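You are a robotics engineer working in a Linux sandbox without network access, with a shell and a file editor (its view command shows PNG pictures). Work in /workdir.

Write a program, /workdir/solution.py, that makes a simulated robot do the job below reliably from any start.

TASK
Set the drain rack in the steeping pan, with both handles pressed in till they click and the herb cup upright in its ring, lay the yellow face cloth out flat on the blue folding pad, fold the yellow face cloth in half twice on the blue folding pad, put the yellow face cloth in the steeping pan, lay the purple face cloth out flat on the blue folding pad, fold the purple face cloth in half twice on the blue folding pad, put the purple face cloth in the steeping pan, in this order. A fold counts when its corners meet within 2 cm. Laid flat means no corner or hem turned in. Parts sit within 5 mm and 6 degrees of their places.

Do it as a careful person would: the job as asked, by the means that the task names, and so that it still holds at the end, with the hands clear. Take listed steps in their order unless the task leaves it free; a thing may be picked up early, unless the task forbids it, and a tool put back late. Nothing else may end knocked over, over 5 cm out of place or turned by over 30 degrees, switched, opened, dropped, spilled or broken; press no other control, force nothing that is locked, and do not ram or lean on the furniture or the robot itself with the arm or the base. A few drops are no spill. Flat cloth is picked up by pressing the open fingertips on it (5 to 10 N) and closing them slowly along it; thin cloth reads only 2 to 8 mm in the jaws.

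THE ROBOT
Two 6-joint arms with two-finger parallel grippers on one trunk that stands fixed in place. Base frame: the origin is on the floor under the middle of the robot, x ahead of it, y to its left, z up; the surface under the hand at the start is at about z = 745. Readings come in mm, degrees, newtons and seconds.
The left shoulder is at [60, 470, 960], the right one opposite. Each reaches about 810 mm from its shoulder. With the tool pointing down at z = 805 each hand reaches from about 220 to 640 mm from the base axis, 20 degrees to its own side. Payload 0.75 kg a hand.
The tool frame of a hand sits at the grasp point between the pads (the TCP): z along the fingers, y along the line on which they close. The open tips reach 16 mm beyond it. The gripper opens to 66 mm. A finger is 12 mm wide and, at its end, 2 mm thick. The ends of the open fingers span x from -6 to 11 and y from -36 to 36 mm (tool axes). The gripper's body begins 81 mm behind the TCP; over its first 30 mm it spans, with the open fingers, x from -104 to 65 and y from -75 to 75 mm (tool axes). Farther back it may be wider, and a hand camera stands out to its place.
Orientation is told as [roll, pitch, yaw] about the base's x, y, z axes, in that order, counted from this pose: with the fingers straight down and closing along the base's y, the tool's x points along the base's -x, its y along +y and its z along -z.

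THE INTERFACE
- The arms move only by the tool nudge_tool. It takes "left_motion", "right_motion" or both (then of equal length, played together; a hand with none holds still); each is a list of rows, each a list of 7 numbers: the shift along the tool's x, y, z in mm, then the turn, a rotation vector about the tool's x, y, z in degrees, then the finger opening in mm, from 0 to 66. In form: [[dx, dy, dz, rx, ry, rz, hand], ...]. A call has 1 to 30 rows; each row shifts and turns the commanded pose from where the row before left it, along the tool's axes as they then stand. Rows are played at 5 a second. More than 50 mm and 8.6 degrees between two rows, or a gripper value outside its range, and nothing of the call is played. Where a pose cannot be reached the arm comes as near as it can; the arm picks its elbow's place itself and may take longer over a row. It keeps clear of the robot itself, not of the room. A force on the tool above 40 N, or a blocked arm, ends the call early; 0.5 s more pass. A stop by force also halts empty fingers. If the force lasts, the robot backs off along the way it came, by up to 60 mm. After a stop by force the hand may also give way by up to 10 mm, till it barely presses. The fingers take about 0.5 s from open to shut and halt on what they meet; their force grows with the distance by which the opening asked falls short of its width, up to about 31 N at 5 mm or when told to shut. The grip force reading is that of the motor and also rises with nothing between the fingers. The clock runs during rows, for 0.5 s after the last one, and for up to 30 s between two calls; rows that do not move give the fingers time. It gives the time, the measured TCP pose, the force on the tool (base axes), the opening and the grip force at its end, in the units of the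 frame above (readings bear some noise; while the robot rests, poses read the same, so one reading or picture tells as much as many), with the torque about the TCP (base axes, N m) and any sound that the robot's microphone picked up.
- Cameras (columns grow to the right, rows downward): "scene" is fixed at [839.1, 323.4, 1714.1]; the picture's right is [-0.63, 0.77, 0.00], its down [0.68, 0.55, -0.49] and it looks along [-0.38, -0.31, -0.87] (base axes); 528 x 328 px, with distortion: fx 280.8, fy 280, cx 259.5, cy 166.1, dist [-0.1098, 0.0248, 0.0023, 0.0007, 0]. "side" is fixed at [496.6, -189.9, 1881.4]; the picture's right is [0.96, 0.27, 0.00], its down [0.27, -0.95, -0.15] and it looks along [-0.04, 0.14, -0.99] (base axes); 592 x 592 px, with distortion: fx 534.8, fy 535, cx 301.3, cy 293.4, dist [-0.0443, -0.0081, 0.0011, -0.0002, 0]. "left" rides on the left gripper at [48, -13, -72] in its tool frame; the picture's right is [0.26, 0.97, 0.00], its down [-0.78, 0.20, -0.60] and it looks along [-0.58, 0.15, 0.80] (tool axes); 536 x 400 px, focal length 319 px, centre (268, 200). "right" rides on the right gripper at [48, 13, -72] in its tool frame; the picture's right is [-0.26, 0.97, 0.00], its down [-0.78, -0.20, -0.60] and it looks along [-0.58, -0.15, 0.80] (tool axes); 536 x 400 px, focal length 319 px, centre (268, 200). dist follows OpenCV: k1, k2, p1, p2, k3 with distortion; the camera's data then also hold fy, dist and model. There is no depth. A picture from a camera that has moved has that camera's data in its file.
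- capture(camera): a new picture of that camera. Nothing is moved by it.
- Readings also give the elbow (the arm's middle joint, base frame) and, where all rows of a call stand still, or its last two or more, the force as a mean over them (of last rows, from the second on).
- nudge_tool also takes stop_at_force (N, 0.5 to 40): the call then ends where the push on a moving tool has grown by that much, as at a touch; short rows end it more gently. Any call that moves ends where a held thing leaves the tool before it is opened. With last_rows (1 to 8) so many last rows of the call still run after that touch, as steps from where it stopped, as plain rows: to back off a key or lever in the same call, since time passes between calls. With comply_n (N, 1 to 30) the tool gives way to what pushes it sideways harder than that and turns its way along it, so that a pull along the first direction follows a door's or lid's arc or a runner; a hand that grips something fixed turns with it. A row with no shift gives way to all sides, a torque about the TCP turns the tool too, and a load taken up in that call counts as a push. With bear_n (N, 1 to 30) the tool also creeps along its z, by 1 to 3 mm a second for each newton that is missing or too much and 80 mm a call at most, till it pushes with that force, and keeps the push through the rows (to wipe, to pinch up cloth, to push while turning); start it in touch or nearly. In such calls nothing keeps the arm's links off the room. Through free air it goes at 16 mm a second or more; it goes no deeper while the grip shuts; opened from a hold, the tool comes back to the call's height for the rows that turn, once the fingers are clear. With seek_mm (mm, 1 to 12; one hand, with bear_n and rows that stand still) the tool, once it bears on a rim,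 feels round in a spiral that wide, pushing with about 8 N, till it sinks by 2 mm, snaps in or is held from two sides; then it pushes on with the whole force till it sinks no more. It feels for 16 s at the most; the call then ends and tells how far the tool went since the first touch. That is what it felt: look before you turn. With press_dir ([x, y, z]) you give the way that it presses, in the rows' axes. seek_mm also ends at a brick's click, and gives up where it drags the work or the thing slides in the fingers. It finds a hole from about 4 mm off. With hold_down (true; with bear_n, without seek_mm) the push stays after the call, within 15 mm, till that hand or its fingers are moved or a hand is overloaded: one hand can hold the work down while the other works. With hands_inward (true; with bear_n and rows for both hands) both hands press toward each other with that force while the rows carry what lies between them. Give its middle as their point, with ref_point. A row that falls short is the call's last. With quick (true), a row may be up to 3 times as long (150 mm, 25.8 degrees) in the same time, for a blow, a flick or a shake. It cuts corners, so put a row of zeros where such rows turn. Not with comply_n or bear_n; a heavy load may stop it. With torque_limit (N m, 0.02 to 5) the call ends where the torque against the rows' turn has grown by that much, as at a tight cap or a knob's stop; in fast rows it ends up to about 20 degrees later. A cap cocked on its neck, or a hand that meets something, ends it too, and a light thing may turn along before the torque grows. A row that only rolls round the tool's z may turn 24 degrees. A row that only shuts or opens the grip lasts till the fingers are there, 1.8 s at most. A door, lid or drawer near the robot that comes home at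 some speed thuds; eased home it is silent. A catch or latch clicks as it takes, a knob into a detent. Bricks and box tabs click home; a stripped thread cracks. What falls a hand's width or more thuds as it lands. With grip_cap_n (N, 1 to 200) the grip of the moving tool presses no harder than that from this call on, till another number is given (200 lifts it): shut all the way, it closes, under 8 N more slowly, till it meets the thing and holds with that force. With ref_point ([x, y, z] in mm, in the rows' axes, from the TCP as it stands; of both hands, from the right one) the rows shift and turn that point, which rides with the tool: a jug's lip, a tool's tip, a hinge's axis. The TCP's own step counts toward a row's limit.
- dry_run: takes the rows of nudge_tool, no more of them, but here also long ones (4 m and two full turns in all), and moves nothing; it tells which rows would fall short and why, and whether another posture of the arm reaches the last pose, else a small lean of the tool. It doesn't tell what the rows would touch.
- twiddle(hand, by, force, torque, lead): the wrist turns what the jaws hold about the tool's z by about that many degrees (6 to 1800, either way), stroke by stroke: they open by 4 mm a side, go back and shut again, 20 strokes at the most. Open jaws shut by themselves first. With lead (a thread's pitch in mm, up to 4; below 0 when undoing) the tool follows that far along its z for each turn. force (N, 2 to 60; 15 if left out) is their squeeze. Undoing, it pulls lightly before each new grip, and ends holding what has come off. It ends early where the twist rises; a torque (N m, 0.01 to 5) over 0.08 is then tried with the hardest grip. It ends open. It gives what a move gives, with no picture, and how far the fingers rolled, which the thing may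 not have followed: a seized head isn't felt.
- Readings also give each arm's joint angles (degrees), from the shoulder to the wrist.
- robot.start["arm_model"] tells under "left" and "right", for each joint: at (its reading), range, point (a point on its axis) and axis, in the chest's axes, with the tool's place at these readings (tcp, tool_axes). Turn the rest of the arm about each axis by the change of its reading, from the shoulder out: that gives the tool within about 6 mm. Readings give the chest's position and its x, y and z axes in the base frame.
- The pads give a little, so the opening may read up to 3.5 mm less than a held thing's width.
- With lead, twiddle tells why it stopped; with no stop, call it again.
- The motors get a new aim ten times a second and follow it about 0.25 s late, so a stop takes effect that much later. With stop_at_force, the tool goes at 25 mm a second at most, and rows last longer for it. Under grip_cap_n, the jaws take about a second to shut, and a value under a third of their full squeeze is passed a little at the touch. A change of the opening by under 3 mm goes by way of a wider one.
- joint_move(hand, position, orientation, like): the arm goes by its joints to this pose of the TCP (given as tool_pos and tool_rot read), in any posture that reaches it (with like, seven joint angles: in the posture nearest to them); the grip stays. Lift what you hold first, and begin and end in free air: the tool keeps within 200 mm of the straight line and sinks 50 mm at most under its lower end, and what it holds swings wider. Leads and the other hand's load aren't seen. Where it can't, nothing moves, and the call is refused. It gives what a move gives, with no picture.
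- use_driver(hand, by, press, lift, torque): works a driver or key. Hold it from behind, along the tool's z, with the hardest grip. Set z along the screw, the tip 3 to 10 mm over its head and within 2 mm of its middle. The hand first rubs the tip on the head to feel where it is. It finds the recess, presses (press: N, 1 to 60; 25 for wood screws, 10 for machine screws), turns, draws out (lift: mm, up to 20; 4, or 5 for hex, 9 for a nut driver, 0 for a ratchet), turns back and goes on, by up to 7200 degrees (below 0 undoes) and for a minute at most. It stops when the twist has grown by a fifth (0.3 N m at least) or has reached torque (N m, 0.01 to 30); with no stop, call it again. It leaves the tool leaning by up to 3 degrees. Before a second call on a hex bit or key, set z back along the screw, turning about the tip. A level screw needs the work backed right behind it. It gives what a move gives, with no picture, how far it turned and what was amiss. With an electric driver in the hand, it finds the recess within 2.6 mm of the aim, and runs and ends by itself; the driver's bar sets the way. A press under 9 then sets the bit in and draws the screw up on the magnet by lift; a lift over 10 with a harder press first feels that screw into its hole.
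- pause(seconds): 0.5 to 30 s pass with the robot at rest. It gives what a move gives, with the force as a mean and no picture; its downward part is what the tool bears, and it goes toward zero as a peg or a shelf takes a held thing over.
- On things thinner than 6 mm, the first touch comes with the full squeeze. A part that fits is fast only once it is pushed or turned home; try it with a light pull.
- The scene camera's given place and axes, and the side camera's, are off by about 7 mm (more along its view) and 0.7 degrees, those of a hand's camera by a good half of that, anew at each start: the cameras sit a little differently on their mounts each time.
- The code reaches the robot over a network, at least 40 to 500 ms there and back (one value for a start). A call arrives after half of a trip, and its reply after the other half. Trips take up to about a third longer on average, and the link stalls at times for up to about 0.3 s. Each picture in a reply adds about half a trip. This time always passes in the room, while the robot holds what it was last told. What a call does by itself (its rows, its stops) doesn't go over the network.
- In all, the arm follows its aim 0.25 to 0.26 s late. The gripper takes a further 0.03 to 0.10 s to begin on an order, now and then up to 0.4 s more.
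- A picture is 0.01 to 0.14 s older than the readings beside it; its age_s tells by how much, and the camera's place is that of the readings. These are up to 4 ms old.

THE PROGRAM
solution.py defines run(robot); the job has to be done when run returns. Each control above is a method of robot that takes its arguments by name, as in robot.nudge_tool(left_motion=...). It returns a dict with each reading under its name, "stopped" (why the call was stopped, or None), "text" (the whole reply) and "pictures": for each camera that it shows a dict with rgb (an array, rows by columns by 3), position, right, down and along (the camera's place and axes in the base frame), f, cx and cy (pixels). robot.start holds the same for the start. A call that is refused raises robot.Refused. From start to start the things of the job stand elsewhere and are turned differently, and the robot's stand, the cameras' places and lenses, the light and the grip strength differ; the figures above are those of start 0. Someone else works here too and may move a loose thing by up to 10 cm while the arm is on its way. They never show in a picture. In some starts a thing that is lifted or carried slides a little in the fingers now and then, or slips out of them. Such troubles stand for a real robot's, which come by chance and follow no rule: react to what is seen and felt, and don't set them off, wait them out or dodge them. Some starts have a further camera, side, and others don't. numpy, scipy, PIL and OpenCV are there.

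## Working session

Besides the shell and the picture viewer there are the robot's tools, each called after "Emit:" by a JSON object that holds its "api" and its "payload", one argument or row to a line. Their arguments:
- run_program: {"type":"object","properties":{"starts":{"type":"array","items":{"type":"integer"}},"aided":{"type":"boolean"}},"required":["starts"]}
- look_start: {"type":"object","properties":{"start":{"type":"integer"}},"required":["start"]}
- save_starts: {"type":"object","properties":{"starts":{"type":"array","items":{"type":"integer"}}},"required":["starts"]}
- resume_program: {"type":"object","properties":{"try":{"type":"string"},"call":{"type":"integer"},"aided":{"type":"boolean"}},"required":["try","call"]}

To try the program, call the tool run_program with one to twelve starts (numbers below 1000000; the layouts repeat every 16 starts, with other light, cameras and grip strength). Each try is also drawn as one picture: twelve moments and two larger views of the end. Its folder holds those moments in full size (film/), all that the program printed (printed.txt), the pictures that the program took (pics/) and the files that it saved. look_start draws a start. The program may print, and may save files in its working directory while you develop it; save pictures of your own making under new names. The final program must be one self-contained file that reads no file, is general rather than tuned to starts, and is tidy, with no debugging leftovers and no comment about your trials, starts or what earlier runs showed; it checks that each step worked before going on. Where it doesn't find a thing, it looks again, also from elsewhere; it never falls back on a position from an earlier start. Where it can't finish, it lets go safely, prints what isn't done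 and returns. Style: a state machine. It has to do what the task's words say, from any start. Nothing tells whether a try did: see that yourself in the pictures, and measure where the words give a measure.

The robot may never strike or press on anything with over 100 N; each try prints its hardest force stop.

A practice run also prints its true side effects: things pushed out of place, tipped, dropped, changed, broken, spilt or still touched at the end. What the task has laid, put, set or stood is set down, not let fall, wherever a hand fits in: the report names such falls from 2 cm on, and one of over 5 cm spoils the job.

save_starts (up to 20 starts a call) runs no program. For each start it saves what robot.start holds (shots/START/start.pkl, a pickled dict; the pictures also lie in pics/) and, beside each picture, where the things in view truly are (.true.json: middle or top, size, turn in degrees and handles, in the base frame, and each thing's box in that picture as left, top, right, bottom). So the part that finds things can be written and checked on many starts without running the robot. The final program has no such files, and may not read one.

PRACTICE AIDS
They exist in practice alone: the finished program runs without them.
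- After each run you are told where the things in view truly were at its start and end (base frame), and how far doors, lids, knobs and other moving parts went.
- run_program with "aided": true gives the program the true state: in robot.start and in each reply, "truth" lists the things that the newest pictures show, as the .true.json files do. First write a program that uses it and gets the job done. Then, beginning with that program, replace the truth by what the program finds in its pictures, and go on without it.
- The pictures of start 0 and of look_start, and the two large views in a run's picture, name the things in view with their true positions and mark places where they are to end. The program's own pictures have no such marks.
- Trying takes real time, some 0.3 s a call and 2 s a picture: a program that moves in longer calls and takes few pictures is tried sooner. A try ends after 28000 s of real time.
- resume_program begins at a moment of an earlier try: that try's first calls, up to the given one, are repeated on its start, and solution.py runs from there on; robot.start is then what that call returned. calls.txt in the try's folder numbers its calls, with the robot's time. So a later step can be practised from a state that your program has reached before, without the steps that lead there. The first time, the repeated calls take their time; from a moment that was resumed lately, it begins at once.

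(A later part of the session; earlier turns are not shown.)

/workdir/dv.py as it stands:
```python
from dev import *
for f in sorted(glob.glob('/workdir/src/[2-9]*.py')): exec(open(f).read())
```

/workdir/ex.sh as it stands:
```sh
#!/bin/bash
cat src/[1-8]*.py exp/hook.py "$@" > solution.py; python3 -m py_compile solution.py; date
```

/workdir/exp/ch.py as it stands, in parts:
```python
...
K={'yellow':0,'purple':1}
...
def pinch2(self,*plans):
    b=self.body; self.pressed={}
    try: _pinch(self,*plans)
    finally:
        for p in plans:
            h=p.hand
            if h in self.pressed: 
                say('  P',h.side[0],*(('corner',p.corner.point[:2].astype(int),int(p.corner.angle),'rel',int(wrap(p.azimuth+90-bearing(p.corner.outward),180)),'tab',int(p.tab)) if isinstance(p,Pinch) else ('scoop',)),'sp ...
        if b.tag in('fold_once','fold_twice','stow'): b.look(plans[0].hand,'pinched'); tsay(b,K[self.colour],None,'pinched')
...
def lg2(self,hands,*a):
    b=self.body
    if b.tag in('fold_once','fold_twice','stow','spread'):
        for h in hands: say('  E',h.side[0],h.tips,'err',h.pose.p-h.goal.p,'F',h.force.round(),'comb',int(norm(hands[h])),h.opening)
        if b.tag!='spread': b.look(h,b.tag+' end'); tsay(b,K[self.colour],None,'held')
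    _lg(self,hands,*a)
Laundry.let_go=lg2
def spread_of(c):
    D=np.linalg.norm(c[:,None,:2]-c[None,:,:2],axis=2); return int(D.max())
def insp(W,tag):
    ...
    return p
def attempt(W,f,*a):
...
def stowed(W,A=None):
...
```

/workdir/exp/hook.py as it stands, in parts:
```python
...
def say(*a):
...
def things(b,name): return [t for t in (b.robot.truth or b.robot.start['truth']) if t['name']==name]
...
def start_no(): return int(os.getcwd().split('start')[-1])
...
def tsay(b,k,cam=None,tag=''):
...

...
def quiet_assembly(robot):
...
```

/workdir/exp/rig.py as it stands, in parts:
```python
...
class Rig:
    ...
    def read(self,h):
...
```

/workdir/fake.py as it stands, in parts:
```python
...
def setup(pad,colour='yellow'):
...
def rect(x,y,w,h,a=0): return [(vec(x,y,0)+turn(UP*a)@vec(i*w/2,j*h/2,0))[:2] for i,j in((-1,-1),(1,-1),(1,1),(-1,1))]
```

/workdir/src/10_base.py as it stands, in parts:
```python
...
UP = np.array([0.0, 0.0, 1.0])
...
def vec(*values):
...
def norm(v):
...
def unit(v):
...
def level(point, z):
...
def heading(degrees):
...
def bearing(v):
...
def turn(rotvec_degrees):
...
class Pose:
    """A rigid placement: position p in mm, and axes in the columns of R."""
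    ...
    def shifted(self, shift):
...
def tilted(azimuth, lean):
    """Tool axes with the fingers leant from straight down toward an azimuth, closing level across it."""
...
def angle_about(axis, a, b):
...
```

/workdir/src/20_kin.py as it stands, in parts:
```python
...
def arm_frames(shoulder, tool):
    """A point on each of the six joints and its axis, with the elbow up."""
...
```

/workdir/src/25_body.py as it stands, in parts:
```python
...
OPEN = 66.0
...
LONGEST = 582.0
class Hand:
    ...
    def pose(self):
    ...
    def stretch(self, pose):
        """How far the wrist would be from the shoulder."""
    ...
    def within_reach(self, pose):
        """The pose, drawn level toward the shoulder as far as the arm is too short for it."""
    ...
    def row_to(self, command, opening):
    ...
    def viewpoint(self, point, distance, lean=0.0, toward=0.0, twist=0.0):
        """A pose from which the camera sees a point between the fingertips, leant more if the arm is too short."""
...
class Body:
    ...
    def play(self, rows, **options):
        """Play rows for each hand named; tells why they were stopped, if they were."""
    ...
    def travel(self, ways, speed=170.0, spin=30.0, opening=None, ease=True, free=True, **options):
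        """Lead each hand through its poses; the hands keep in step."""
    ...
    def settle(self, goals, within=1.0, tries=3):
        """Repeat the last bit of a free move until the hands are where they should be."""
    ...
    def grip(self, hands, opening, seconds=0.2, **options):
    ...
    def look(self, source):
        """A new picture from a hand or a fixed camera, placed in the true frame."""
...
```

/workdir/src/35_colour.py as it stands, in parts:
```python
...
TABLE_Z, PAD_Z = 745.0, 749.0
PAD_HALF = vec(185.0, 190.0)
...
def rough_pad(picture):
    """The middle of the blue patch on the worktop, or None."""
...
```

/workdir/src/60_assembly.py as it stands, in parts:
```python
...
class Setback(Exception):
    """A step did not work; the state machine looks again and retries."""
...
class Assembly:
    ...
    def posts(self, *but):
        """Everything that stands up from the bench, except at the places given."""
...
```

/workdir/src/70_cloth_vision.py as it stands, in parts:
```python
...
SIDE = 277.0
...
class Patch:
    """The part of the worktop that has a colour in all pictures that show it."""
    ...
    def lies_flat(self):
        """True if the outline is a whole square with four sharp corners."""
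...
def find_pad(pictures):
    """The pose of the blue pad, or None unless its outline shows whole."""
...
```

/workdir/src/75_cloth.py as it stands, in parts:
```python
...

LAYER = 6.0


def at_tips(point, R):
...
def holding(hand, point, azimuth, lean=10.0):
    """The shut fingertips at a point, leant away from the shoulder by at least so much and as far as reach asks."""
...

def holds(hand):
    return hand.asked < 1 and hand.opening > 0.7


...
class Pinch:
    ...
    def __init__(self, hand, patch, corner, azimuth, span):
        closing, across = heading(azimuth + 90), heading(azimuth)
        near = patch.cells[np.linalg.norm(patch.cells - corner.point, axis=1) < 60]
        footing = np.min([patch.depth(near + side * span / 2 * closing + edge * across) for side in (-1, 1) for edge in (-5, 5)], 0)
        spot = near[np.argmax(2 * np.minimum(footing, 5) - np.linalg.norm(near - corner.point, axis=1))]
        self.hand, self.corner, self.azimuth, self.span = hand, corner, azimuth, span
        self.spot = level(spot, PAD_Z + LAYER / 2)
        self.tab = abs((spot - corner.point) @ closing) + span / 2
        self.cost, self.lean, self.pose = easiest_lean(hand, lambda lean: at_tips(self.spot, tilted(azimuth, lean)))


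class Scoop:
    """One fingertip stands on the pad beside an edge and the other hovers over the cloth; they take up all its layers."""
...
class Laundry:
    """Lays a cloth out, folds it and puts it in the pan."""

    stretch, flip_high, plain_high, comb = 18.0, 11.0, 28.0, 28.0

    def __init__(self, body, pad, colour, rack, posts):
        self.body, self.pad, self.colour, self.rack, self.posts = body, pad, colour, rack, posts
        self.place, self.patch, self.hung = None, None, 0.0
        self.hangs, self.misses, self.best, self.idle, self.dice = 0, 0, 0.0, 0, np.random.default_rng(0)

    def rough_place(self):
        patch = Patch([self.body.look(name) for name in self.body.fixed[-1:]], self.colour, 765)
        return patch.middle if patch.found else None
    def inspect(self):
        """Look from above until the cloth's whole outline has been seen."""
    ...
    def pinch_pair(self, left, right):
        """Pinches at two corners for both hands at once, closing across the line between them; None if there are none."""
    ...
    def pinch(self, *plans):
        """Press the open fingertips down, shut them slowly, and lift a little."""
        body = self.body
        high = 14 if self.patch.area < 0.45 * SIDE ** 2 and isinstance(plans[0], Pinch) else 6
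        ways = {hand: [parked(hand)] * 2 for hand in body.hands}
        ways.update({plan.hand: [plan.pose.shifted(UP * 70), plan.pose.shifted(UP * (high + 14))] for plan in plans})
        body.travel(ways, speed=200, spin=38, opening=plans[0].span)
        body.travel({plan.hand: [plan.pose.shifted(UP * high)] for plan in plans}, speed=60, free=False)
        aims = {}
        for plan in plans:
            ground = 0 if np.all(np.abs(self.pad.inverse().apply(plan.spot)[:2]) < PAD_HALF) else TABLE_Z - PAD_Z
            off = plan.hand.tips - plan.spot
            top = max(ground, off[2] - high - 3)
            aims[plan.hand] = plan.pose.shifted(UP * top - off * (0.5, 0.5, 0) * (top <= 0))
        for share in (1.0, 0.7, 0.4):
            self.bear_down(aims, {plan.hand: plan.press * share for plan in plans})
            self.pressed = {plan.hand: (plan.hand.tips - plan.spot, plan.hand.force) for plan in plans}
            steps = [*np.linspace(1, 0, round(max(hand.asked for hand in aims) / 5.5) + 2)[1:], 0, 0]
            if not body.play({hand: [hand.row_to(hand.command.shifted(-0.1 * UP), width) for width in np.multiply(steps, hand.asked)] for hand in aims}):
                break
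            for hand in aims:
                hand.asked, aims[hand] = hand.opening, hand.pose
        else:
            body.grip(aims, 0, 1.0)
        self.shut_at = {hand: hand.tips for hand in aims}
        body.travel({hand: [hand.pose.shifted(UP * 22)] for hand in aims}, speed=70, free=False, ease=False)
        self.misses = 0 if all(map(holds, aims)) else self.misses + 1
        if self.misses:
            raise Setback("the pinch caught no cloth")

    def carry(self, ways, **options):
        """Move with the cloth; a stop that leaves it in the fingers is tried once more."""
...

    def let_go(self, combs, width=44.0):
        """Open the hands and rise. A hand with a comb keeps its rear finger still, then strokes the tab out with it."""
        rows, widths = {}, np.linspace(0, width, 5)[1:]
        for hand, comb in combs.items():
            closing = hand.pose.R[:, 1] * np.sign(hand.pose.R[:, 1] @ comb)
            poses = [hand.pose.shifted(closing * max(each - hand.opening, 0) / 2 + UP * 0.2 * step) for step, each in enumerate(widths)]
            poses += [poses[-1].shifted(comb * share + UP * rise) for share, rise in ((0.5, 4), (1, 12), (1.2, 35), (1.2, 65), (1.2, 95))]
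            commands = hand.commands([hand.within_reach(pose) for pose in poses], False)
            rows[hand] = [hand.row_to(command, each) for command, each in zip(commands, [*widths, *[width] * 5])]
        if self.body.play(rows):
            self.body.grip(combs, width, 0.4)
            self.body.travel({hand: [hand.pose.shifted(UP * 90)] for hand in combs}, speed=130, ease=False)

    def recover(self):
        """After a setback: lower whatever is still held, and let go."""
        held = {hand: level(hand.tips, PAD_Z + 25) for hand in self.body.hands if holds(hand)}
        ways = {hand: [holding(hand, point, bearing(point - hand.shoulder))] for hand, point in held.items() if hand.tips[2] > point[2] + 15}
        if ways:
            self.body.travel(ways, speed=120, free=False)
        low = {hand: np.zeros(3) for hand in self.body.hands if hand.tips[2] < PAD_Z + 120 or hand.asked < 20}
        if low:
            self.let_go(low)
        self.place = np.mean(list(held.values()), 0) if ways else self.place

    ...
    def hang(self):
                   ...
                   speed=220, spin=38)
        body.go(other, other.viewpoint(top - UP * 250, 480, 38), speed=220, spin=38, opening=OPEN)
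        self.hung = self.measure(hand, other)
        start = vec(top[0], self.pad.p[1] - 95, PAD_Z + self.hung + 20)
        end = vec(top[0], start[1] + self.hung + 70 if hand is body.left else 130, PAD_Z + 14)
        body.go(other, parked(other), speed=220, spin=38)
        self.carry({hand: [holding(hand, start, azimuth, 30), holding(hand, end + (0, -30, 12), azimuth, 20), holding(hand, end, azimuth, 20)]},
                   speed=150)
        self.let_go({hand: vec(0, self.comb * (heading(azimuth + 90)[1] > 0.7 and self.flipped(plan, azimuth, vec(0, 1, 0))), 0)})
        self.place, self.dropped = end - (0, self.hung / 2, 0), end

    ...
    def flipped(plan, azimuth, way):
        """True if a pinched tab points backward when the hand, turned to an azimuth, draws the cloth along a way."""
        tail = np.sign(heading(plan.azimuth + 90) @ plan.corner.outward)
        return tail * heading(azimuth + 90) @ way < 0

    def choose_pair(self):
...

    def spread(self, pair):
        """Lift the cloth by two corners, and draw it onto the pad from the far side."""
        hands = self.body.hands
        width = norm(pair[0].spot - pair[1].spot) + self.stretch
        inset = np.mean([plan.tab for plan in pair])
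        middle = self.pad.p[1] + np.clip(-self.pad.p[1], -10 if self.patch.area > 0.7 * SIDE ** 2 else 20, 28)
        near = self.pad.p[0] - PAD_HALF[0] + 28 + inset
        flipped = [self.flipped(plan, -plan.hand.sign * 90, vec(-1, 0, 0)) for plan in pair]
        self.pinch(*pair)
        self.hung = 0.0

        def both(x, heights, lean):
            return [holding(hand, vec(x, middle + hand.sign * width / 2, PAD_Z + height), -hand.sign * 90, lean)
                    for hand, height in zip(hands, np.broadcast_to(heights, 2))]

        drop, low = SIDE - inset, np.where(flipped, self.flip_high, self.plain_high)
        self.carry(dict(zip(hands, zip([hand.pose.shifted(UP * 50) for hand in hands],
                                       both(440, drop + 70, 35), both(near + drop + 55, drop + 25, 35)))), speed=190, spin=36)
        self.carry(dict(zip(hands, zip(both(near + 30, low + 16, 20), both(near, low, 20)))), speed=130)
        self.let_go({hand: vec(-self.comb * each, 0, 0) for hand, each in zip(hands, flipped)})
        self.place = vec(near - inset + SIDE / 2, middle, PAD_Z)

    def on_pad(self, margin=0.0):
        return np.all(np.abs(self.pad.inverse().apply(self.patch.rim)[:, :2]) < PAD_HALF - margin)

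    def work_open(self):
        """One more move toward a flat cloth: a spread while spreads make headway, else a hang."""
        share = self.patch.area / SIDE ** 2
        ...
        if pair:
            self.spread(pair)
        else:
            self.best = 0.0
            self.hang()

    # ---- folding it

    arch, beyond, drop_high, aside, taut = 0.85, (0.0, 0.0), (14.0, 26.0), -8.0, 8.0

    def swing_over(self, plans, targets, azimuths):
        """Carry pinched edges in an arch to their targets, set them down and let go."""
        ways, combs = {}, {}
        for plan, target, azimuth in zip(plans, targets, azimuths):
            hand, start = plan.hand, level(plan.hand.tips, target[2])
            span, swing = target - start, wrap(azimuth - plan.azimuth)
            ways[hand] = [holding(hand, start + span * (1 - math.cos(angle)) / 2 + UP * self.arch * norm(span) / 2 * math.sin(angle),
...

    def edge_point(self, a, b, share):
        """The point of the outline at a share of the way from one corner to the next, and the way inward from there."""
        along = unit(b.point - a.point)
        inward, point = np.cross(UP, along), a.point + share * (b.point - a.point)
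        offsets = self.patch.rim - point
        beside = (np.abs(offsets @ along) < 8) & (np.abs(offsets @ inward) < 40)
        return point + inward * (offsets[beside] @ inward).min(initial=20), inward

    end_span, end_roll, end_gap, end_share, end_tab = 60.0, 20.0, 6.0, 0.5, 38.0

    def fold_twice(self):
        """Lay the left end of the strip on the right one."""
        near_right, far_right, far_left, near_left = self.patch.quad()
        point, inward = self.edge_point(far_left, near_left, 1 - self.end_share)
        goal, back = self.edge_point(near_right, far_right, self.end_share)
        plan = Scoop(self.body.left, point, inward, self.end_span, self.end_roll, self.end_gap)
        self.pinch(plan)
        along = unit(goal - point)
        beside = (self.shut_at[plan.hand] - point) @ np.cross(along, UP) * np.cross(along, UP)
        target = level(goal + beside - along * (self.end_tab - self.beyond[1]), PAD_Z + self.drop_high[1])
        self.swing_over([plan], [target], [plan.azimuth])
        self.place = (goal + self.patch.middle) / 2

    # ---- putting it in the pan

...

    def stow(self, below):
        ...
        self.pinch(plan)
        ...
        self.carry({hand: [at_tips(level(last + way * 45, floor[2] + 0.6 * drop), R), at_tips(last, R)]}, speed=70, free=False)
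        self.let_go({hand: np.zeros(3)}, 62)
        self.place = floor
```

View /workdir/tmp/a.png

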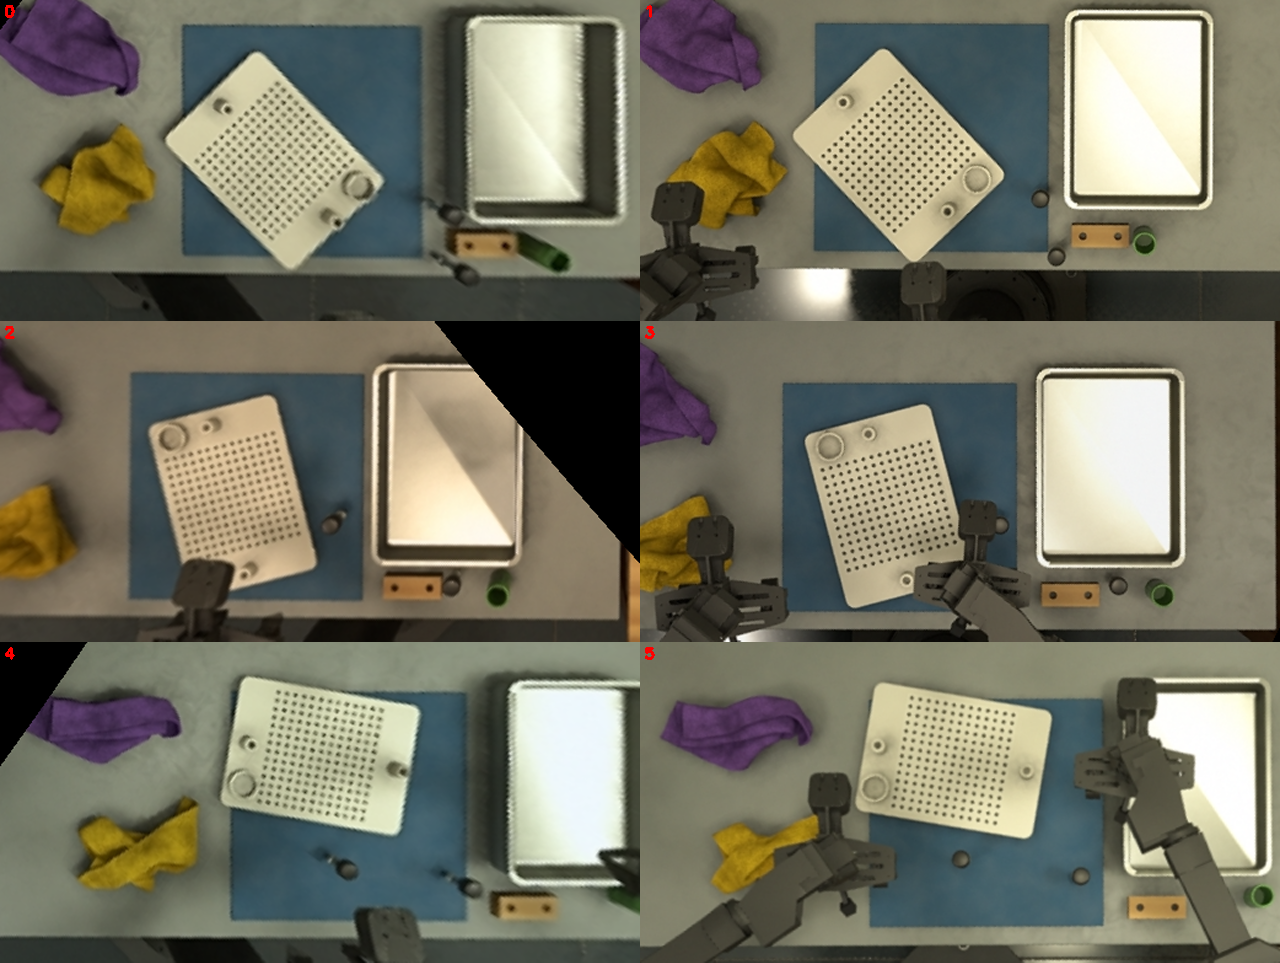

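```bash
cd /workdir; ./cl 021 21 | tail -12; ls runs/021_start21/P | tail -8 | tr '\n' ' '; cat tmp/v.py; n=$(ls runs/021_start21/P | tail -1 | cut -c1-4); ./py tmp/v.py 021_start21 $((10#$n-20)) $((10#$n-8)) - 4 300
```

```text
 File "solution.py",line 1925,in run
 if do_cloth(b,pad,A,'yellow',0): do_cloth(b,pad,A,'purple',22)
 ~~~~~~~~^^^^^^^^^^^^^^^^^^^^^
 File "solution.py",line 1916,in do_cloth
 if tag: insp(W,tag)
 ~~~~^^^^^^^
 File "solution.py",line 1881,in insp
 b=W.body; b.tag=tag; p=W.inspect(); b.tag=''; q=p.quad()
 ~~~~~~~~~^^
 File "solution.py",line 1467,in inspect
 raise Setback(f"the {self.colour} cloth was not seen")
<run_path>.Setback: the purple cloth was not seen
0267.pkl 0273.pkl 0276.pkl 0279.pkl 0280.pkl 0282.pkl 0283.pkl 0284.pkl from dv import *
import sys
run,lo,hi=sys.argv[1],int(sys.argv[2]),int(sys.argv[3])
cam=sys.argv[4].split(',') if len(sys.argv)>4 and sys.argv[4]!='-' else None
P=pics(run,lo,hi,cam)
cols=int(sys.argv[5]) if len(sys.argv)>5 else 4
w=int(sys.argv[6]) if len(sys.argv)>6 else 380
showp(P[:24],cols,w); print(len(P))
4
```

View /workdir/tmp/a.png

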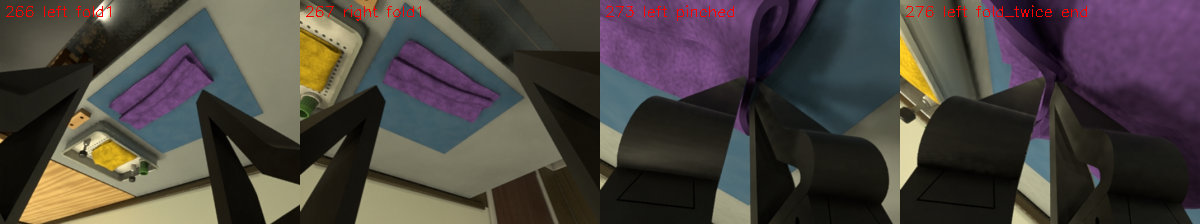

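```bash
cd /workdir; ./py tmp/v.py 021_start21 277 290 - 5 300; ./cl 021 21 | grep -B8 -m1 Traceback; sed -n '274,285p' runs/021_start21/calls.txt | cut -c1-160
```

```text
5
 C held [365,-143,764 444,-141,763 428,94,758 358,129,755] sides [79,235,78,272] open 0 top 780
I [267] fold1 area 49 flat False unseen 0 [369,-143 506,-138 480,134 351,129] [6,9,7,9]
 C [365,-143,764 455,-143,764 396,123,765 345,129,754] sides [90,272,52,272] open 0 top 778
> fold_twice [267] t=493 
 P l scoop spot [420,110] az 2 span 60 lean 12 off [2,4,1] F [4,-1,18] shut [0,5,-4] jaw 3
 C pinched [365,-143,764 456,-140,764 399,120,791 349,130,763] sides [91,267,58,273] open 0 top 792
 E l [445,-106,770] err [6,3,-4] F [1,-2,1] comb 28 3
 C held [365,-143,764 447,-145,768 396,-150,760 386,-121,800] sides [82,51,50,47] open 0 top 800
Traceback (most recent call last):
274 509.9 s nudge_tool
275 511.1 s nudge_tool
276 511.2 s capture
277 513.6 s nudge_tool
278 516.6 s nudge_tool
279 516.7 s capture
280 516.8 s capture
281 519.4 s nudge_tool
282 519.5 s capture
283 519.6 s capture
284 519.9 s capture
```

View /workdir/tmp/a.png

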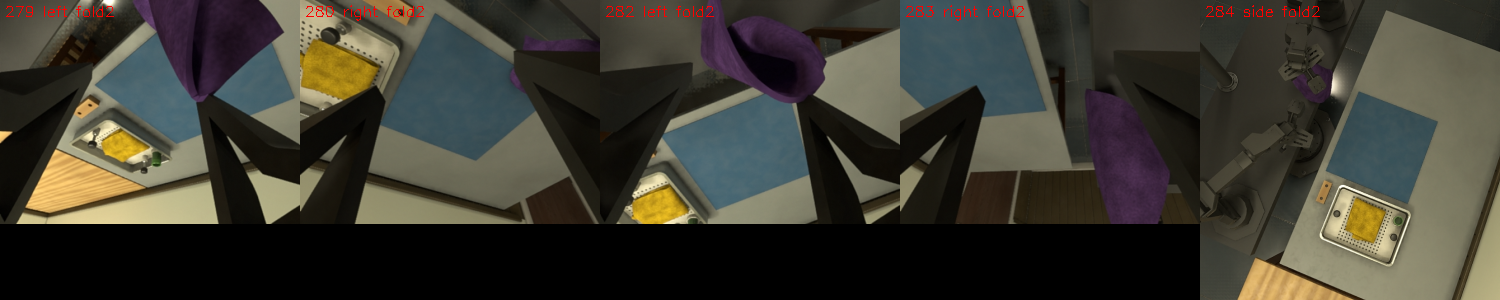

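```bash
cd /workdir; cp src/75_cloth.py tmp/75_cloth_021.py; python3 - <<'E'
import re
s=open('src/75_cloth.py').read()
def rep(a,b,c=1):
    global s
    assert s.count(a)>=1,a
    s=s.replace(a,b)
def between(a,b,new):
    global s
    i=s.index(a); j=s.index(b,i); s=s[:i]+new+s[j:]
rep('''def holds(hand):''','''def laying(point, azimuth, way, roll, lean=10.0):
    """The shut fingertips at a point, pointing back against a level way by roll degrees."""
    return at_tips(point, turn(np.cross(UP, way) * roll) @ tilted(azimuth, lean))


def arch(start, end, angles):
    """Points of an arch over which a hem is turned."""
    span = end - level(start, end[2])
    return [end - span * (1 + math.cos(angle)) / 2 + UP * 0.42 * norm(span) * math.sin(angle) for angle in np.radians(angles)]


def holds(hand):''')
rep('''        self.tab = abs((spot - corner.point) @ closing) + span / 2
''','''        self.tailward = closing * np.sign(closing @ (corner.point - spot))
        self.anchor = self.spot - self.tailward * span / 2
        self.tab = (corner.point - self.anchor) @ self.tailward
''')
rep('''    stretch, flip_high, plain_high, comb = 18.0, 11.0, 28.0, 28.0
''','''    stretch, plain_high, comb = 4.0, 28.0, 28.0
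    roll, roll_high, roll_still, roll_way = 40.0, 32.0, 0.0, 55.0
''')
rep('''            self.pressed = {plan.hand: (plan.hand.tips - plan.spot, plan.hand.force) for plan in plans}
''','''            self.pressed = {plan.hand: (plan.hand.tips - plan.spot, plan.hand.force) for plan in plans}
''')
between('    def let_go(','    def recover','''    def let_go(self, exits, width=44.0):
        """Open the hands and rise. An exit tells the level way to leave by, and which finger stays: 1 the rear one, -1 the front one."""
        rows, widths = {}, np.linspace(0, width, 5)[1:]
        for hand, (way, still) in exits.items():
            closing = hand.pose.R[:, 1] * np.sign(hand.pose.R[:, 1] @ way) * still
            poses = [hand.pose.shifted(closing * max(each - hand.opening, 0) / 2 + UP * 0.2 * step) for step, each in enumerate(widths)]
            poses += [poses[-1].shifted(way * share + UP * rise) for share, rise in ((0.33, 3), (0.67, 7), (1, 14), (1.1, 40), (1.1, 70), (1.1, 100))]
            commands = hand.commands([hand.within_reach(pose) for pose in poses], False)
            rows[hand] = [hand.row_to(command, each) for command, each in zip(commands, [*widths, *[width] * 6])]
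        if self.body.play(rows):
            self.body.grip(exits, width, 0.4)
            self.body.travel({hand: [hand.pose.shifted(UP * 90)] for hand in exits}, speed=130, ease=False)

''')
rep("low = {hand: np.zeros(3) for","low = {hand: STRAIGHT_UP for")
rep("LAYER = 6.0\n","LAYER = 6.0\nSTRAIGHT_UP = (np.zeros(3), 0)\n")
rep("self.let_go({hand: vec(0, self.comb * (heading(azimuth + 90)[1] > 0.7 and self.flipped(plan, azimuth, vec(0, 1, 0))), 0)})",
    "combed = heading(azimuth + 90)[1] > 0.7 and self.flipped(plan, azimuth, vec(0, 1, 0))\n        self.let_go({hand: (vec(0, self.comb, 0), 1) if combed else STRAIGHT_UP})")
rep('''        tail = np.sign(heading(plan.azimuth + 90) @ plan.corner.outward)
        return tail * heading(azimuth + 90) @ way < 0
''','''        return turn(UP * (azimuth - plan.azimuth)) @ plan.tailward @ way < 0
''')
between('    def spread(','    def on_pad','''    def spread(self, pair):
        """Lift the cloth by two corners, and draw it onto the pad from the far side."""
        back, line = vec(-1, 0, 0), unit(pair[0].corner.point - pair[1].corner.point)
        apart = norm(pair[0].corner.point - pair[1].corner.point)
        width = (pair[0].anchor - pair[1].anchor) @ line + np.clip(SIDE - apart, 0, 20) + self.stretch
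        middle = self.pad.p[1] + np.clip(-self.pad.p[1], -10 if self.patch.area > 0.7 * SIDE ** 2 else 20, 28)
        hem, drop = self.pad.p[0] - PAD_HALF[0] + 20, SIDE - np.mean([plan.tab for plan in pair])
        self.pinch(*pair)
        self.hung = 0.0
        lifts, draws, exits = {}, {}, {}
        for plan in pair:
            hand, azimuth = plan.hand, -plan.hand.sign * 90
            end = vec(hem + max(abs(np.cross(plan.corner.point - plan.anchor, line)[2]), 25), middle + hand.sign * width / 2, PAD_Z)
            lifts[hand] = [hand.pose.shifted(UP * 50), holding(hand, vec(440, end[1], PAD_Z + drop + 70), azimuth, 35),
                           holding(hand, vec(hem + SIDE + 55, end[1], PAD_Z + drop + 25), azimuth, 35)]
            if self.flipped(plan, azimuth, back):
                draws[hand] = [laying(end + (ahead, 0, self.roll_high + up), azimuth, back, self.roll) for ahead, up in ((30, 16), (0, 0))]
                exits[hand] = (back * self.roll_way, self.roll_still)
            else:
                draws[hand] = [holding(hand, end + (ahead, 0, self.plain_high + up), azimuth, 20) for ahead, up in ((30, 16), (0, 0))]
                exits[hand] = STRAIGHT_UP
        self.carry(lifts, speed=190, spin=36)
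        self.carry(draws, speed=130)
        self.let_go(exits)
        self.place = vec(hem + SIDE / 2, middle, PAD_Z)

''')
between('    arch, beyond','    def edge_point','''    beyond, aside, taut = (4.0, 13.0), -10.0, 2.0

    def set_down(self, ways, exits):
        self.carry(ways, speed=90, spin=30, free=False)
        self.body.settle({hand: way[-1] for hand, way in ways.items()}, 1.5, 2)
        self.let_go(exits)

    def find_corners(self, guesses):
        """Where the corners that lie on the pad are, seen by the hands that hold the others."""
        patch = Patch([self.body.look(hand) for hand in self.body.hands], self.colour)
        found = [min((corner.point for corner in patch.corners), key=lambda point: norm(point - guess), default=guess) for guess in guesses]
        return [point if norm(point - guess) < 25 else guess for point, guess in zip(found, guesses)]

    def fold_once(self):
        """Lay the far hem on the near one, a little toward the right: the second fold pushes it back."""
        quad = self.patch.quad()
        near_right, far_right, far_left, near_left = points = np.array([corner.point for corner in quad])
        side = np.linalg.norm(points - np.roll(points, 1, 0), axis=1).max()
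        pair = self.pinch_pair(quad[2], quad[1])
        if pair is None:
            raise Setback("the far corners are out of reach")
        self.pinch(*pair)
        leftward = unit(near_left + far_left - near_right - far_right)
        back = np.cross(UP, leftward)
        anchors = [plan.anchor + self.pressed[plan.hand][0] for plan in pair]
        width = (anchors[0] - anchors[1]) @ leftward + self.taut
        off_middle = (sum(anchors) - far_left - far_right) @ leftward / 2

        def ways(hem, angles, rolls, lean):
            result = {}
            for plan, near in zip(pair, hem):
                hand, shut = plan.hand, self.shut_at[plan.hand]
                tab = side - (near - shut) @ back
                beside = (sum(hem) / 2 - near) @ leftward + off_middle + self.aside + hand.sign * width / 2
                end = level(near + beside * leftward + (self.beyond[0] - tab) * back, PAD_Z + self.roll_high)
                azimuth = bearing(-hand.sign * leftward)
                result[hand] = [laying(point, azimuth, back, roll, tilt) for point, roll, tilt in zip(arch(shut, end, angles), rolls, lean)]
            return result

        guesses = [near_left - 14 * back, near_right - 14 * back]
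        self.carry(ways(guesses, (45, 80, 115), (15, 8, 0), (22, 12, 3)), speed=90, free=False)
        self.hem = self.find_corners(guesses)
        self.set_down(ways(self.hem, (140, 162, 180), self.roll * vec(0.6, 0.9, 1), (10, 10, 10)),
                      {hand: (back * self.roll_way, self.roll_still) for hand in self.body.hands})
        self.place = sum(self.hem) / 2 - back * SIDE / 4

''')
between('    end_span, end_roll','    # ---- putting','''    end_span, end_roll, end_gap, end_share, end_high, end_still, end_way, end_lean, end_ahead = 60.0, 20.0, 6.0, 0.3, 28.0, 1.0, 1.0, 20, 0.0

    def fold_twice(self):
        """Lay the left end of the strip on the right one."""
        hand, quad = self.body.left, self.patch.quad()
        point, inward = self.edge_point(quad[2], quad[3], 1 - self.end_share)
        plan = Scoop(hand, point, inward, self.end_span, self.end_roll, self.end_gap)
        self.pinch(plan)
        moved, fixed = self.hem
        way, shut = unit(fixed - moved), self.shut_at[hand]
        tab = (shut - moved) @ way
        end = level(shut + fixed - moved - way * (2 * tab + self.beyond[1]) + np.cross(UP, way) * self.end_ahead, PAD_Z + self.end_high)
        poses = []
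        for point in arch(shut, end, (35, 65, 90, 115, 140, 162, 180)):
            options = [laying(point, plan.azimuth, way, -roll, plan.lean) for roll in range(self.end_lean, 57, 2)]
            poses.append(next((pose for pose in options if hand.stretch(pose) < LONGEST - 12), options[-1]))
        self.set_down({hand: poses}, {hand: (way * self.end_way, self.end_still)})
        self.place = (fixed + self.patch.middle) / 2

''')
rep("self.let_go({hand: np.zeros(3)}, 62)","self.let_go({hand: STRAIGHT_UP}, 62)")
open('src/75_cloth.py','w').write(s)
E
cat tmp/f1.py fake.py | head -90
```

```text
from fake import *
import time
op=Laundry.pinch
def pin(self,*plans):
    self.desc=' '.join(f'{p.hand.side[0]}{p.spot[:2].astype(int).tolist()}az{p.azimuth:.0f}l{p.lean}' for p in plans); op(self,*plans)
Laundry.pinch=pin
for pad in((495,5),(445,55),(445,-95)):
    f,b,W=setup(pad); px,py=pad; my=py+np.clip(-py,-10,28); nx=px-160
    def do(name,poly,fn):
        f.poly=poly; f.stat={}; t=f.t; t0=time.time(); W.place=vec(*np.mean(poly,0),749); W.desc=''; n=f.n
        try: W.inspect(); t1=f.t; fn()
        except Setback as e: print('SETBACK',e)
        print(pad,name,f'{t1-t:.0f}+{f.t-t1:.0f}s cpu{time.time()-t0:.1f}',len(W.patch.unseen),W.desc,{k:(v[0],v[1]-n) for k,v in f.stat.items()})
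    W.measure=lambda a,b:350
    do('crumple',rect(350,360,110,180,20),W.hang)
    W.hung=0; do('purple',rect(660,440,100,220,-30),W.hang)
    y=py+235; x=px-40
    W.hung=350; do('kite',[(x,y+20),(x-60,y-270),(x,y-350),(x+70,y-260)],W.work_open)
    do('flap',[(nx,py+190),(nx,py-120),(nx+110,py-180),(nx+240,py+60)],W.work_open)
    do('square',rect(nx+137,my,275,275,5),W.work_open)
    do('fold1',rect(nx+137,my,275,275,0),W.fold_once)
    do('fold2',rect(nx+69,my,137,275,0),W.fold_twice)
    do('stow',rect(nx+69,my-69,137,137,0),lambda:W.stow(0))
from dv import *
import pickle
class Fake:
    """kinematic stand-in: perfect arms, a scripted flat polygon for the cloth"""
    class Refused(Exception): pass
    def __init__(s,pad,colour='yellow'):
        s.start=pickle.load(open('/workdir/shots/0/start.pkl','rb')); s.pad=vec(*pad,PAD_Z); s.colour=colour; s.poly=None; s.t=0; s.n=0
        s.T={h:tool(s.start,h) for h in('left','right')}; s.o={h:66. for h in s.T}
        s.mount={h:s.T[h].inverse()@Picture(s.start['pictures'][h]).pose for h in s.T}; s.body=None; s.stat={}; s.posts=[]
    def reply(s):
        r={'stopped':None,'text':'','clock':s.t}
        for h,T in s.T.items():
            r[h+'_tool_pos']=T.p.tolist(); r[h+'_tool_rot']=Rotation.from_matrix(T.R@FINGERS_DOWN).as_euler('xyz',degrees=True).tolist(); r[h+'_opening']=max(s.o[h],3); r[h+'_ft_force']=[0,0,0]; r[h+'_finger_force']=0
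        return r
    def note(s,k,v): 
        if v<s.stat.get(k,(1e9,))[0]: s.stat[k]=(round(v),s.n)
    def nudge_tool(s,**kw):
        s.n+=1; rows={h:kw[h+'_motion'] for h in s.T if h+'_motion' in kw}; n={len(r) for r in rows.values()}; assert len(n)==1 and max(n)<=30,n
        for i in range(max(n)):
            for h,r in rows.items():
                assert np.isfinite(r[i]).all() and 0<=r[i][6]<=66
                s.T[h]=s.T[h]@Pose(r[i][:3],turn(r[i][3:6])); s.o[h]=r[i][6]
            H={hand:s.T[hand.side] for hand in s.body.hands}
            for hand in H: hand.opening=s.o[hand.side]
            s.note('gap',s.body.gap(H))
            for hand,T in H.items():
                s.note('margin',hand.margin(T)); s.note('clear',clearance(T.shifted(UP*24),s.o[hand.side],[(x,y,z+24,r) for x,y,z,r in s.posts]))
        s.t+=0.2*max(n)+0.8; return s.reply()
    def joint_move(s,hand,position,orientation,**k):
        s.T[hand]=Pose(position,Rotation.from_euler('xyz',orientation,degrees=True).as_matrix()@FINGERS_DOWN); return s.reply()
    def capture(s,camera):
        d=dict(s.start['pictures'][camera]); s.t+=0.4
        if camera in s.T:
            P=s.T[camera]@s.mount[camera]; d.update(position=P.p,right=P.R[:,0],down=P.R[:,1],along=P.R[:,2])
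        p=Picture(d); im=np.full(p.rgb.shape,110,np.uint8)
        def fill(poly,c):
            poly=np.array(poly,float); poly=np.vstack([np.linspace(a,b,12) for a,b in zip(poly,np.roll(poly,-1,0))])
            cv2.fillPoly(im,[(np.clip(p.project(np.column_stack([poly,np.full(len(poly),751)])),-4000,4000)*8).astype(np.int32)],c,shift=3)
        fill([s.pad[:2]+PAD_HALF*k for k in((1,1),(1,-1),(-1,-1),(-1,1))],(50,90,120))
        if s.poly is not None: fill(s.poly,(170,135,15) if s.colour=='yellow' else (100,55,115))
        d['rgb']=im; return {'pictures':{camera:d},'text':''}
def setup(pad,colour='yellow'):
    f=Fake(pad,colour); b=Body(f); f.body=b
    for h in b.hands: h.friction*=0.01; h.droop*=0; h.learn=lambda:None; b.reset(h,parked(h))
    rack=Pose(f.pad+vec(50,-335,0),turn(UP*90)); 
    posts=[(*rack.apply(s+SEATED_TOP),14) for s in SOCKETS]+[(*rack.apply(RING+UP*46),18)]+[(*p,5) for p in rack.apply(rectangle(RIM_INNER+4,RIM_Z-PAD_Z,8)[0])]
    f.posts=posts
    return f,b,Laundry(b,Pose(f.pad,np.eye(3)),colour,rack,posts)
def rect(x,y,w,h,a=0): return [(vec(x,y,0)+turn(UP*a)@vec(i*w/2,j*h/2,0))[:2] for i,j in((-1,-1),(1,-1),(1,1),(-1,1))]
```

```bash
cd /workdir; python3 - <<'E'
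s=open('exp/ch.py').read()
s=s.replace("'comb',int(norm(hands[h])),h.opening)","'way',int(norm(hands[h][0])),'tilt',int(np.degrees(np.arccos(-h.pose.R[2,2]))),h.opening)")
s=s.replace("'rel',int(wrap","'anchor',(p.anchor+self.pressed[h][0])[:2],'rel',int(wrap")
s=s.replace("def spread_of","""_fc=Laundry.find_corners
def fc2(self,g):
    r=_fc(self,g); say('  HEM',[x[:2].round(1).tolist() for x in r],'fallback',[a is b for a,b in zip(r,g)]); tsay(self.body,K[self.colour],None,'mid'); return r
Laundry.find_corners=fc2
def spread_of""")
open('exp/ch.py','w').write(s)
E
cat > exp/c5.py <<'E'
F1=[dict(roll=40,roll_high=18,roll_still=-1,roll_way=65),dict(roll=40,roll_high=32,roll_still=0,roll_way=55),dict(roll=45,roll_high=44,roll_still=1,roll_way=30),dict(roll=28,roll_high=26,roll_still=0,roll_way=55)]
F2=[dict(end_share=.3,end_high=28,end_still=1),dict(end_share=.5,end_high=30,end_still=1),dict(end_share=.3,end_high=42,end_still=0),dict(end_share=.2,end_high=36,end_still=1)]
def do_cloth(b,pad,A,colour,below,cycle):
    n=start_no(); W=Laundry(b,pad,colour,A.rack,A.posts()); i,j=(n+cycle)%4,(n//4+n+cycle)%4
    W.__dict__.update(F1[i]); W.__dict__.update(F2[j]); say('== cloth',colour,'v1','ABCD'[i],'v2','abcd'[j])
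    try:
        for k in range(12):
            p=insp(W,'open')
            if p.lies_flat() and W.on_pad(-3): break
            attempt(W,W.work_open)
        else: say('NOT FLAT'); return
        say('FLAT after',k)
        for f,tag,a in((W.fold_once,'fold1',()),(W.fold_twice,'fold2',()),(W.stow,None,(below,)))[:2 if below is None else 3]:
            if not attempt(W,f,*a):
                insp(W,'again')
                if not attempt(W,f,*a): return
            if tag: insp(W,tag)
        if below is not None: stowed(W); say('  ALL',[t['own_corners'] for t in things(b,'face cloth')])
    except Exception: say(traceback.format_exc()[-500:])
def run(robot):
    try:
        b,A=quiet_assembly(robot); b.tag=''
        rough=rough_pad(b.look('scene'))
        b.travel({h:[h.viewpoint(rough,520,12)] for h in b.hands},speed=220,spin=38,opening=OPEN)
        pad=find_pad([b.look(h) for h in b.hands]); say('pad',pad and pad.p); pad=pad or Pose(rough,np.eye(3))
        for cycle,(colour,below) in enumerate((('yellow',None),('yellow',None),('yellow',0),('purple',22))): do_cloth(b,pad,A,colour,below,cycle)
    except Exception: say(traceback.format_exc()[-700:])
E
cat > tmp/f2.py <<'E'
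from fake import *
exec(open('/workdir/exp/c5.py').read().split('def do_cloth')[0])
ofc=Laundry.find_corners
def fc(self,g):
    r=ofc(self,[x+(9,0,0) for x in g]); self.desc=str([x[:2].round().tolist() for x in r]); return r
Laundry.find_corners=fc
for pad in((495,5),(445,55),(445,-95)):
  for v in(0,2):
    f,b,W=setup(pad); px,py=pad; my=py+np.clip(-py,-10,28); nx=px-163; W.__dict__.update(F1[v]); W.__dict__.update(F2[v])
    def do(name,poly,fn):
        f.poly=poly; W.place=vec(*np.mean(poly,0),749); W.desc=''; n=f.n
        try: W.inspect(); t1=f.t; f.stat={}; fn()
        except Setback as e: print('SETBACK',e)
        print(pad,v,name,f'{f.t-t1:.0f}s',W.desc,{k:(v[0],v[1]-n) for k,v in f.stat.items()})
    do('square',rect(nx+137,my,275,275,5),W.work_open)
    do('fold1',rect(nx+137,my,275,275,0),W.fold_once)
    do('fold2',rect(nx+69,my,137,275,0),W.fold_twice)
E
timeout 500 ./py tmp/f2.py
```

```text
(495, 5) 0 square 24s  {'gap': (52, 11), 'margin': (-1, 10), 'clear': (-7, 7)}
(495, 5) 0 fold1 23s [[332.0, 135.0], [332.0, -136.0]] {'gap': (41, 9), 'margin': (3, 10), 'clear': (-7, 7)}
(495, 5) 0 fold2 21s  {'gap': (147, 10), 'margin': (-4, 7), 'clear': (1, 6)}
(495, 5) 2 square 24s  {'gap': (52, 11), 'margin': (-1, 10), 'clear': (-7, 7)}
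(495, 5) 2 fold1 23s [[332.0, 136.0], [332.0, -135.0]] {'gap': (41, 9), 'margin': (6, 10), 'clear': (-7, 7)}
(495, 5) 2 fold2 21s  {'gap': (152, 2), 'margin': (-4, 7), 'clear': (1, 6)}
(445, 55) 0 square 24s  {'gap': (64, 10), 'margin': (-1, 10), 'clear': (-7, 7)}
(445, 55) 0 fold1 23s [[282.0, 181.0], [282.0, -92.0]] {'gap': (52, 9), 'margin': (1, 10), 'clear': (-7, 7)}
(445, 55) 0 fold2 21s  {'gap': (128, 2), 'margin': (-12, 7), 'clear': (2, 6)}
(445, 55) 2 square 24s  {'gap': (64, 10), 'margin': (1, 10), 'clear': (-7, 7)}
(445, 55) 2 fold1 23s [[282.0, 180.0], [282.0, -92.0]] {'gap': (52, 9), 'margin': (5, 10), 'clear': (-7, 7)}
(445, 55) 2 fold2 22s  {'gap': (128, 2), 'margin': (-12, 7), 'clear': (2, 6)}
(445, -95) 0 square 24s  {'gap': (67, 10), 'margin': (-2, 10), 'clear': (-6, 7)}
(445, -95) 0 fold1 23s [[282.0, 69.0], [282.0, -204.0]] {'gap': (50, 9), 'margin': (-2, 10), 'clear': (-7, 7)}
(445, -95) 0 fold2 21s  {'gap': (97, 10), 'margin': (-3, 10), 'clear': (1, 6)}
(445, -95) 2 square 24s  {'gap': (67, 10), 'margin': (-1, 10), 'clear': (-6, 7)}
(445, -95) 2 fold1 23s [[282.0, 68.0], [282.0, -204.0]] {'gap': (50, 9), 'margin': (2, 10), 'clear': (-7, 7)}
(445, -95) 2 fold2 22s  {'gap': (105, 10), 'margin': (-3, 7), 'clear': (1, 6)}
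```

```bash
cd /workdir; cat > tmp/q.py <<'E'
from fake import *
f,b,W=setup((445,55)); print(f.start['arm_model']['left']['range'])
def terms(h,pose):
    points, axes = arm_frames(h.shoulder, pose); bend = angle_about(axes[4], axes[3], axes[5])
    return np.round([h.stretch(pose),norm((points[3]-h.shoulder)[:2]),bend,angle_about(axes[3], axes[1], axes[4]),angle_about(axes[5], axes[4], pose.R[:, 1])])
for h,p in((b.left,(330,165,781)),(b.left,(275,165,790)),(b.left,(275,165,890)),(b.right,(330,-190,781)),(b.right,(275,-190,790)),(b.left,(330,55,781)),(b.right,(380,-120,781))):
    print(h.side,p,terms(h,laying(vec(*p),-h.sign*90,vec(-1,0,0),40)))
P=Scoop(b.left,vec(320,182,749),vec(0,-1,0),60,20,6); print(P.lean,terms(b.left,P.pose))
E
./py tmp/q.py; ./ex.sh exp/ch.py exp/c5.py
```

```text
[[-175.0, 175.0], [-104.0, 70.0], [0.0, 0.0], [2.0, 178.0], [-175.0, 175.0], [-105.0, 126.0], [-175.0, 175.0]]
left (330, 165, 781) [302. 302.  30.  97. -60.]
left (275, 165, 790) [282. 282.  34.  89. -61.]
left (275, 165, 890) [297. 282.  40.  61. -26.]
right (330, -190, 781) [ 280.  280.   29. -104.   66.]
right (275, -190, 790) [258. 258.  34. -94.  66.]
left (330, 55, 781) [404. 403.  35.  71. -37.]
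right (380, -120, 781) [365. 365.  28. -86.  44.]
12 [325. 325.  10. -27. -23.]
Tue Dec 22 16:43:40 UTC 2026
```

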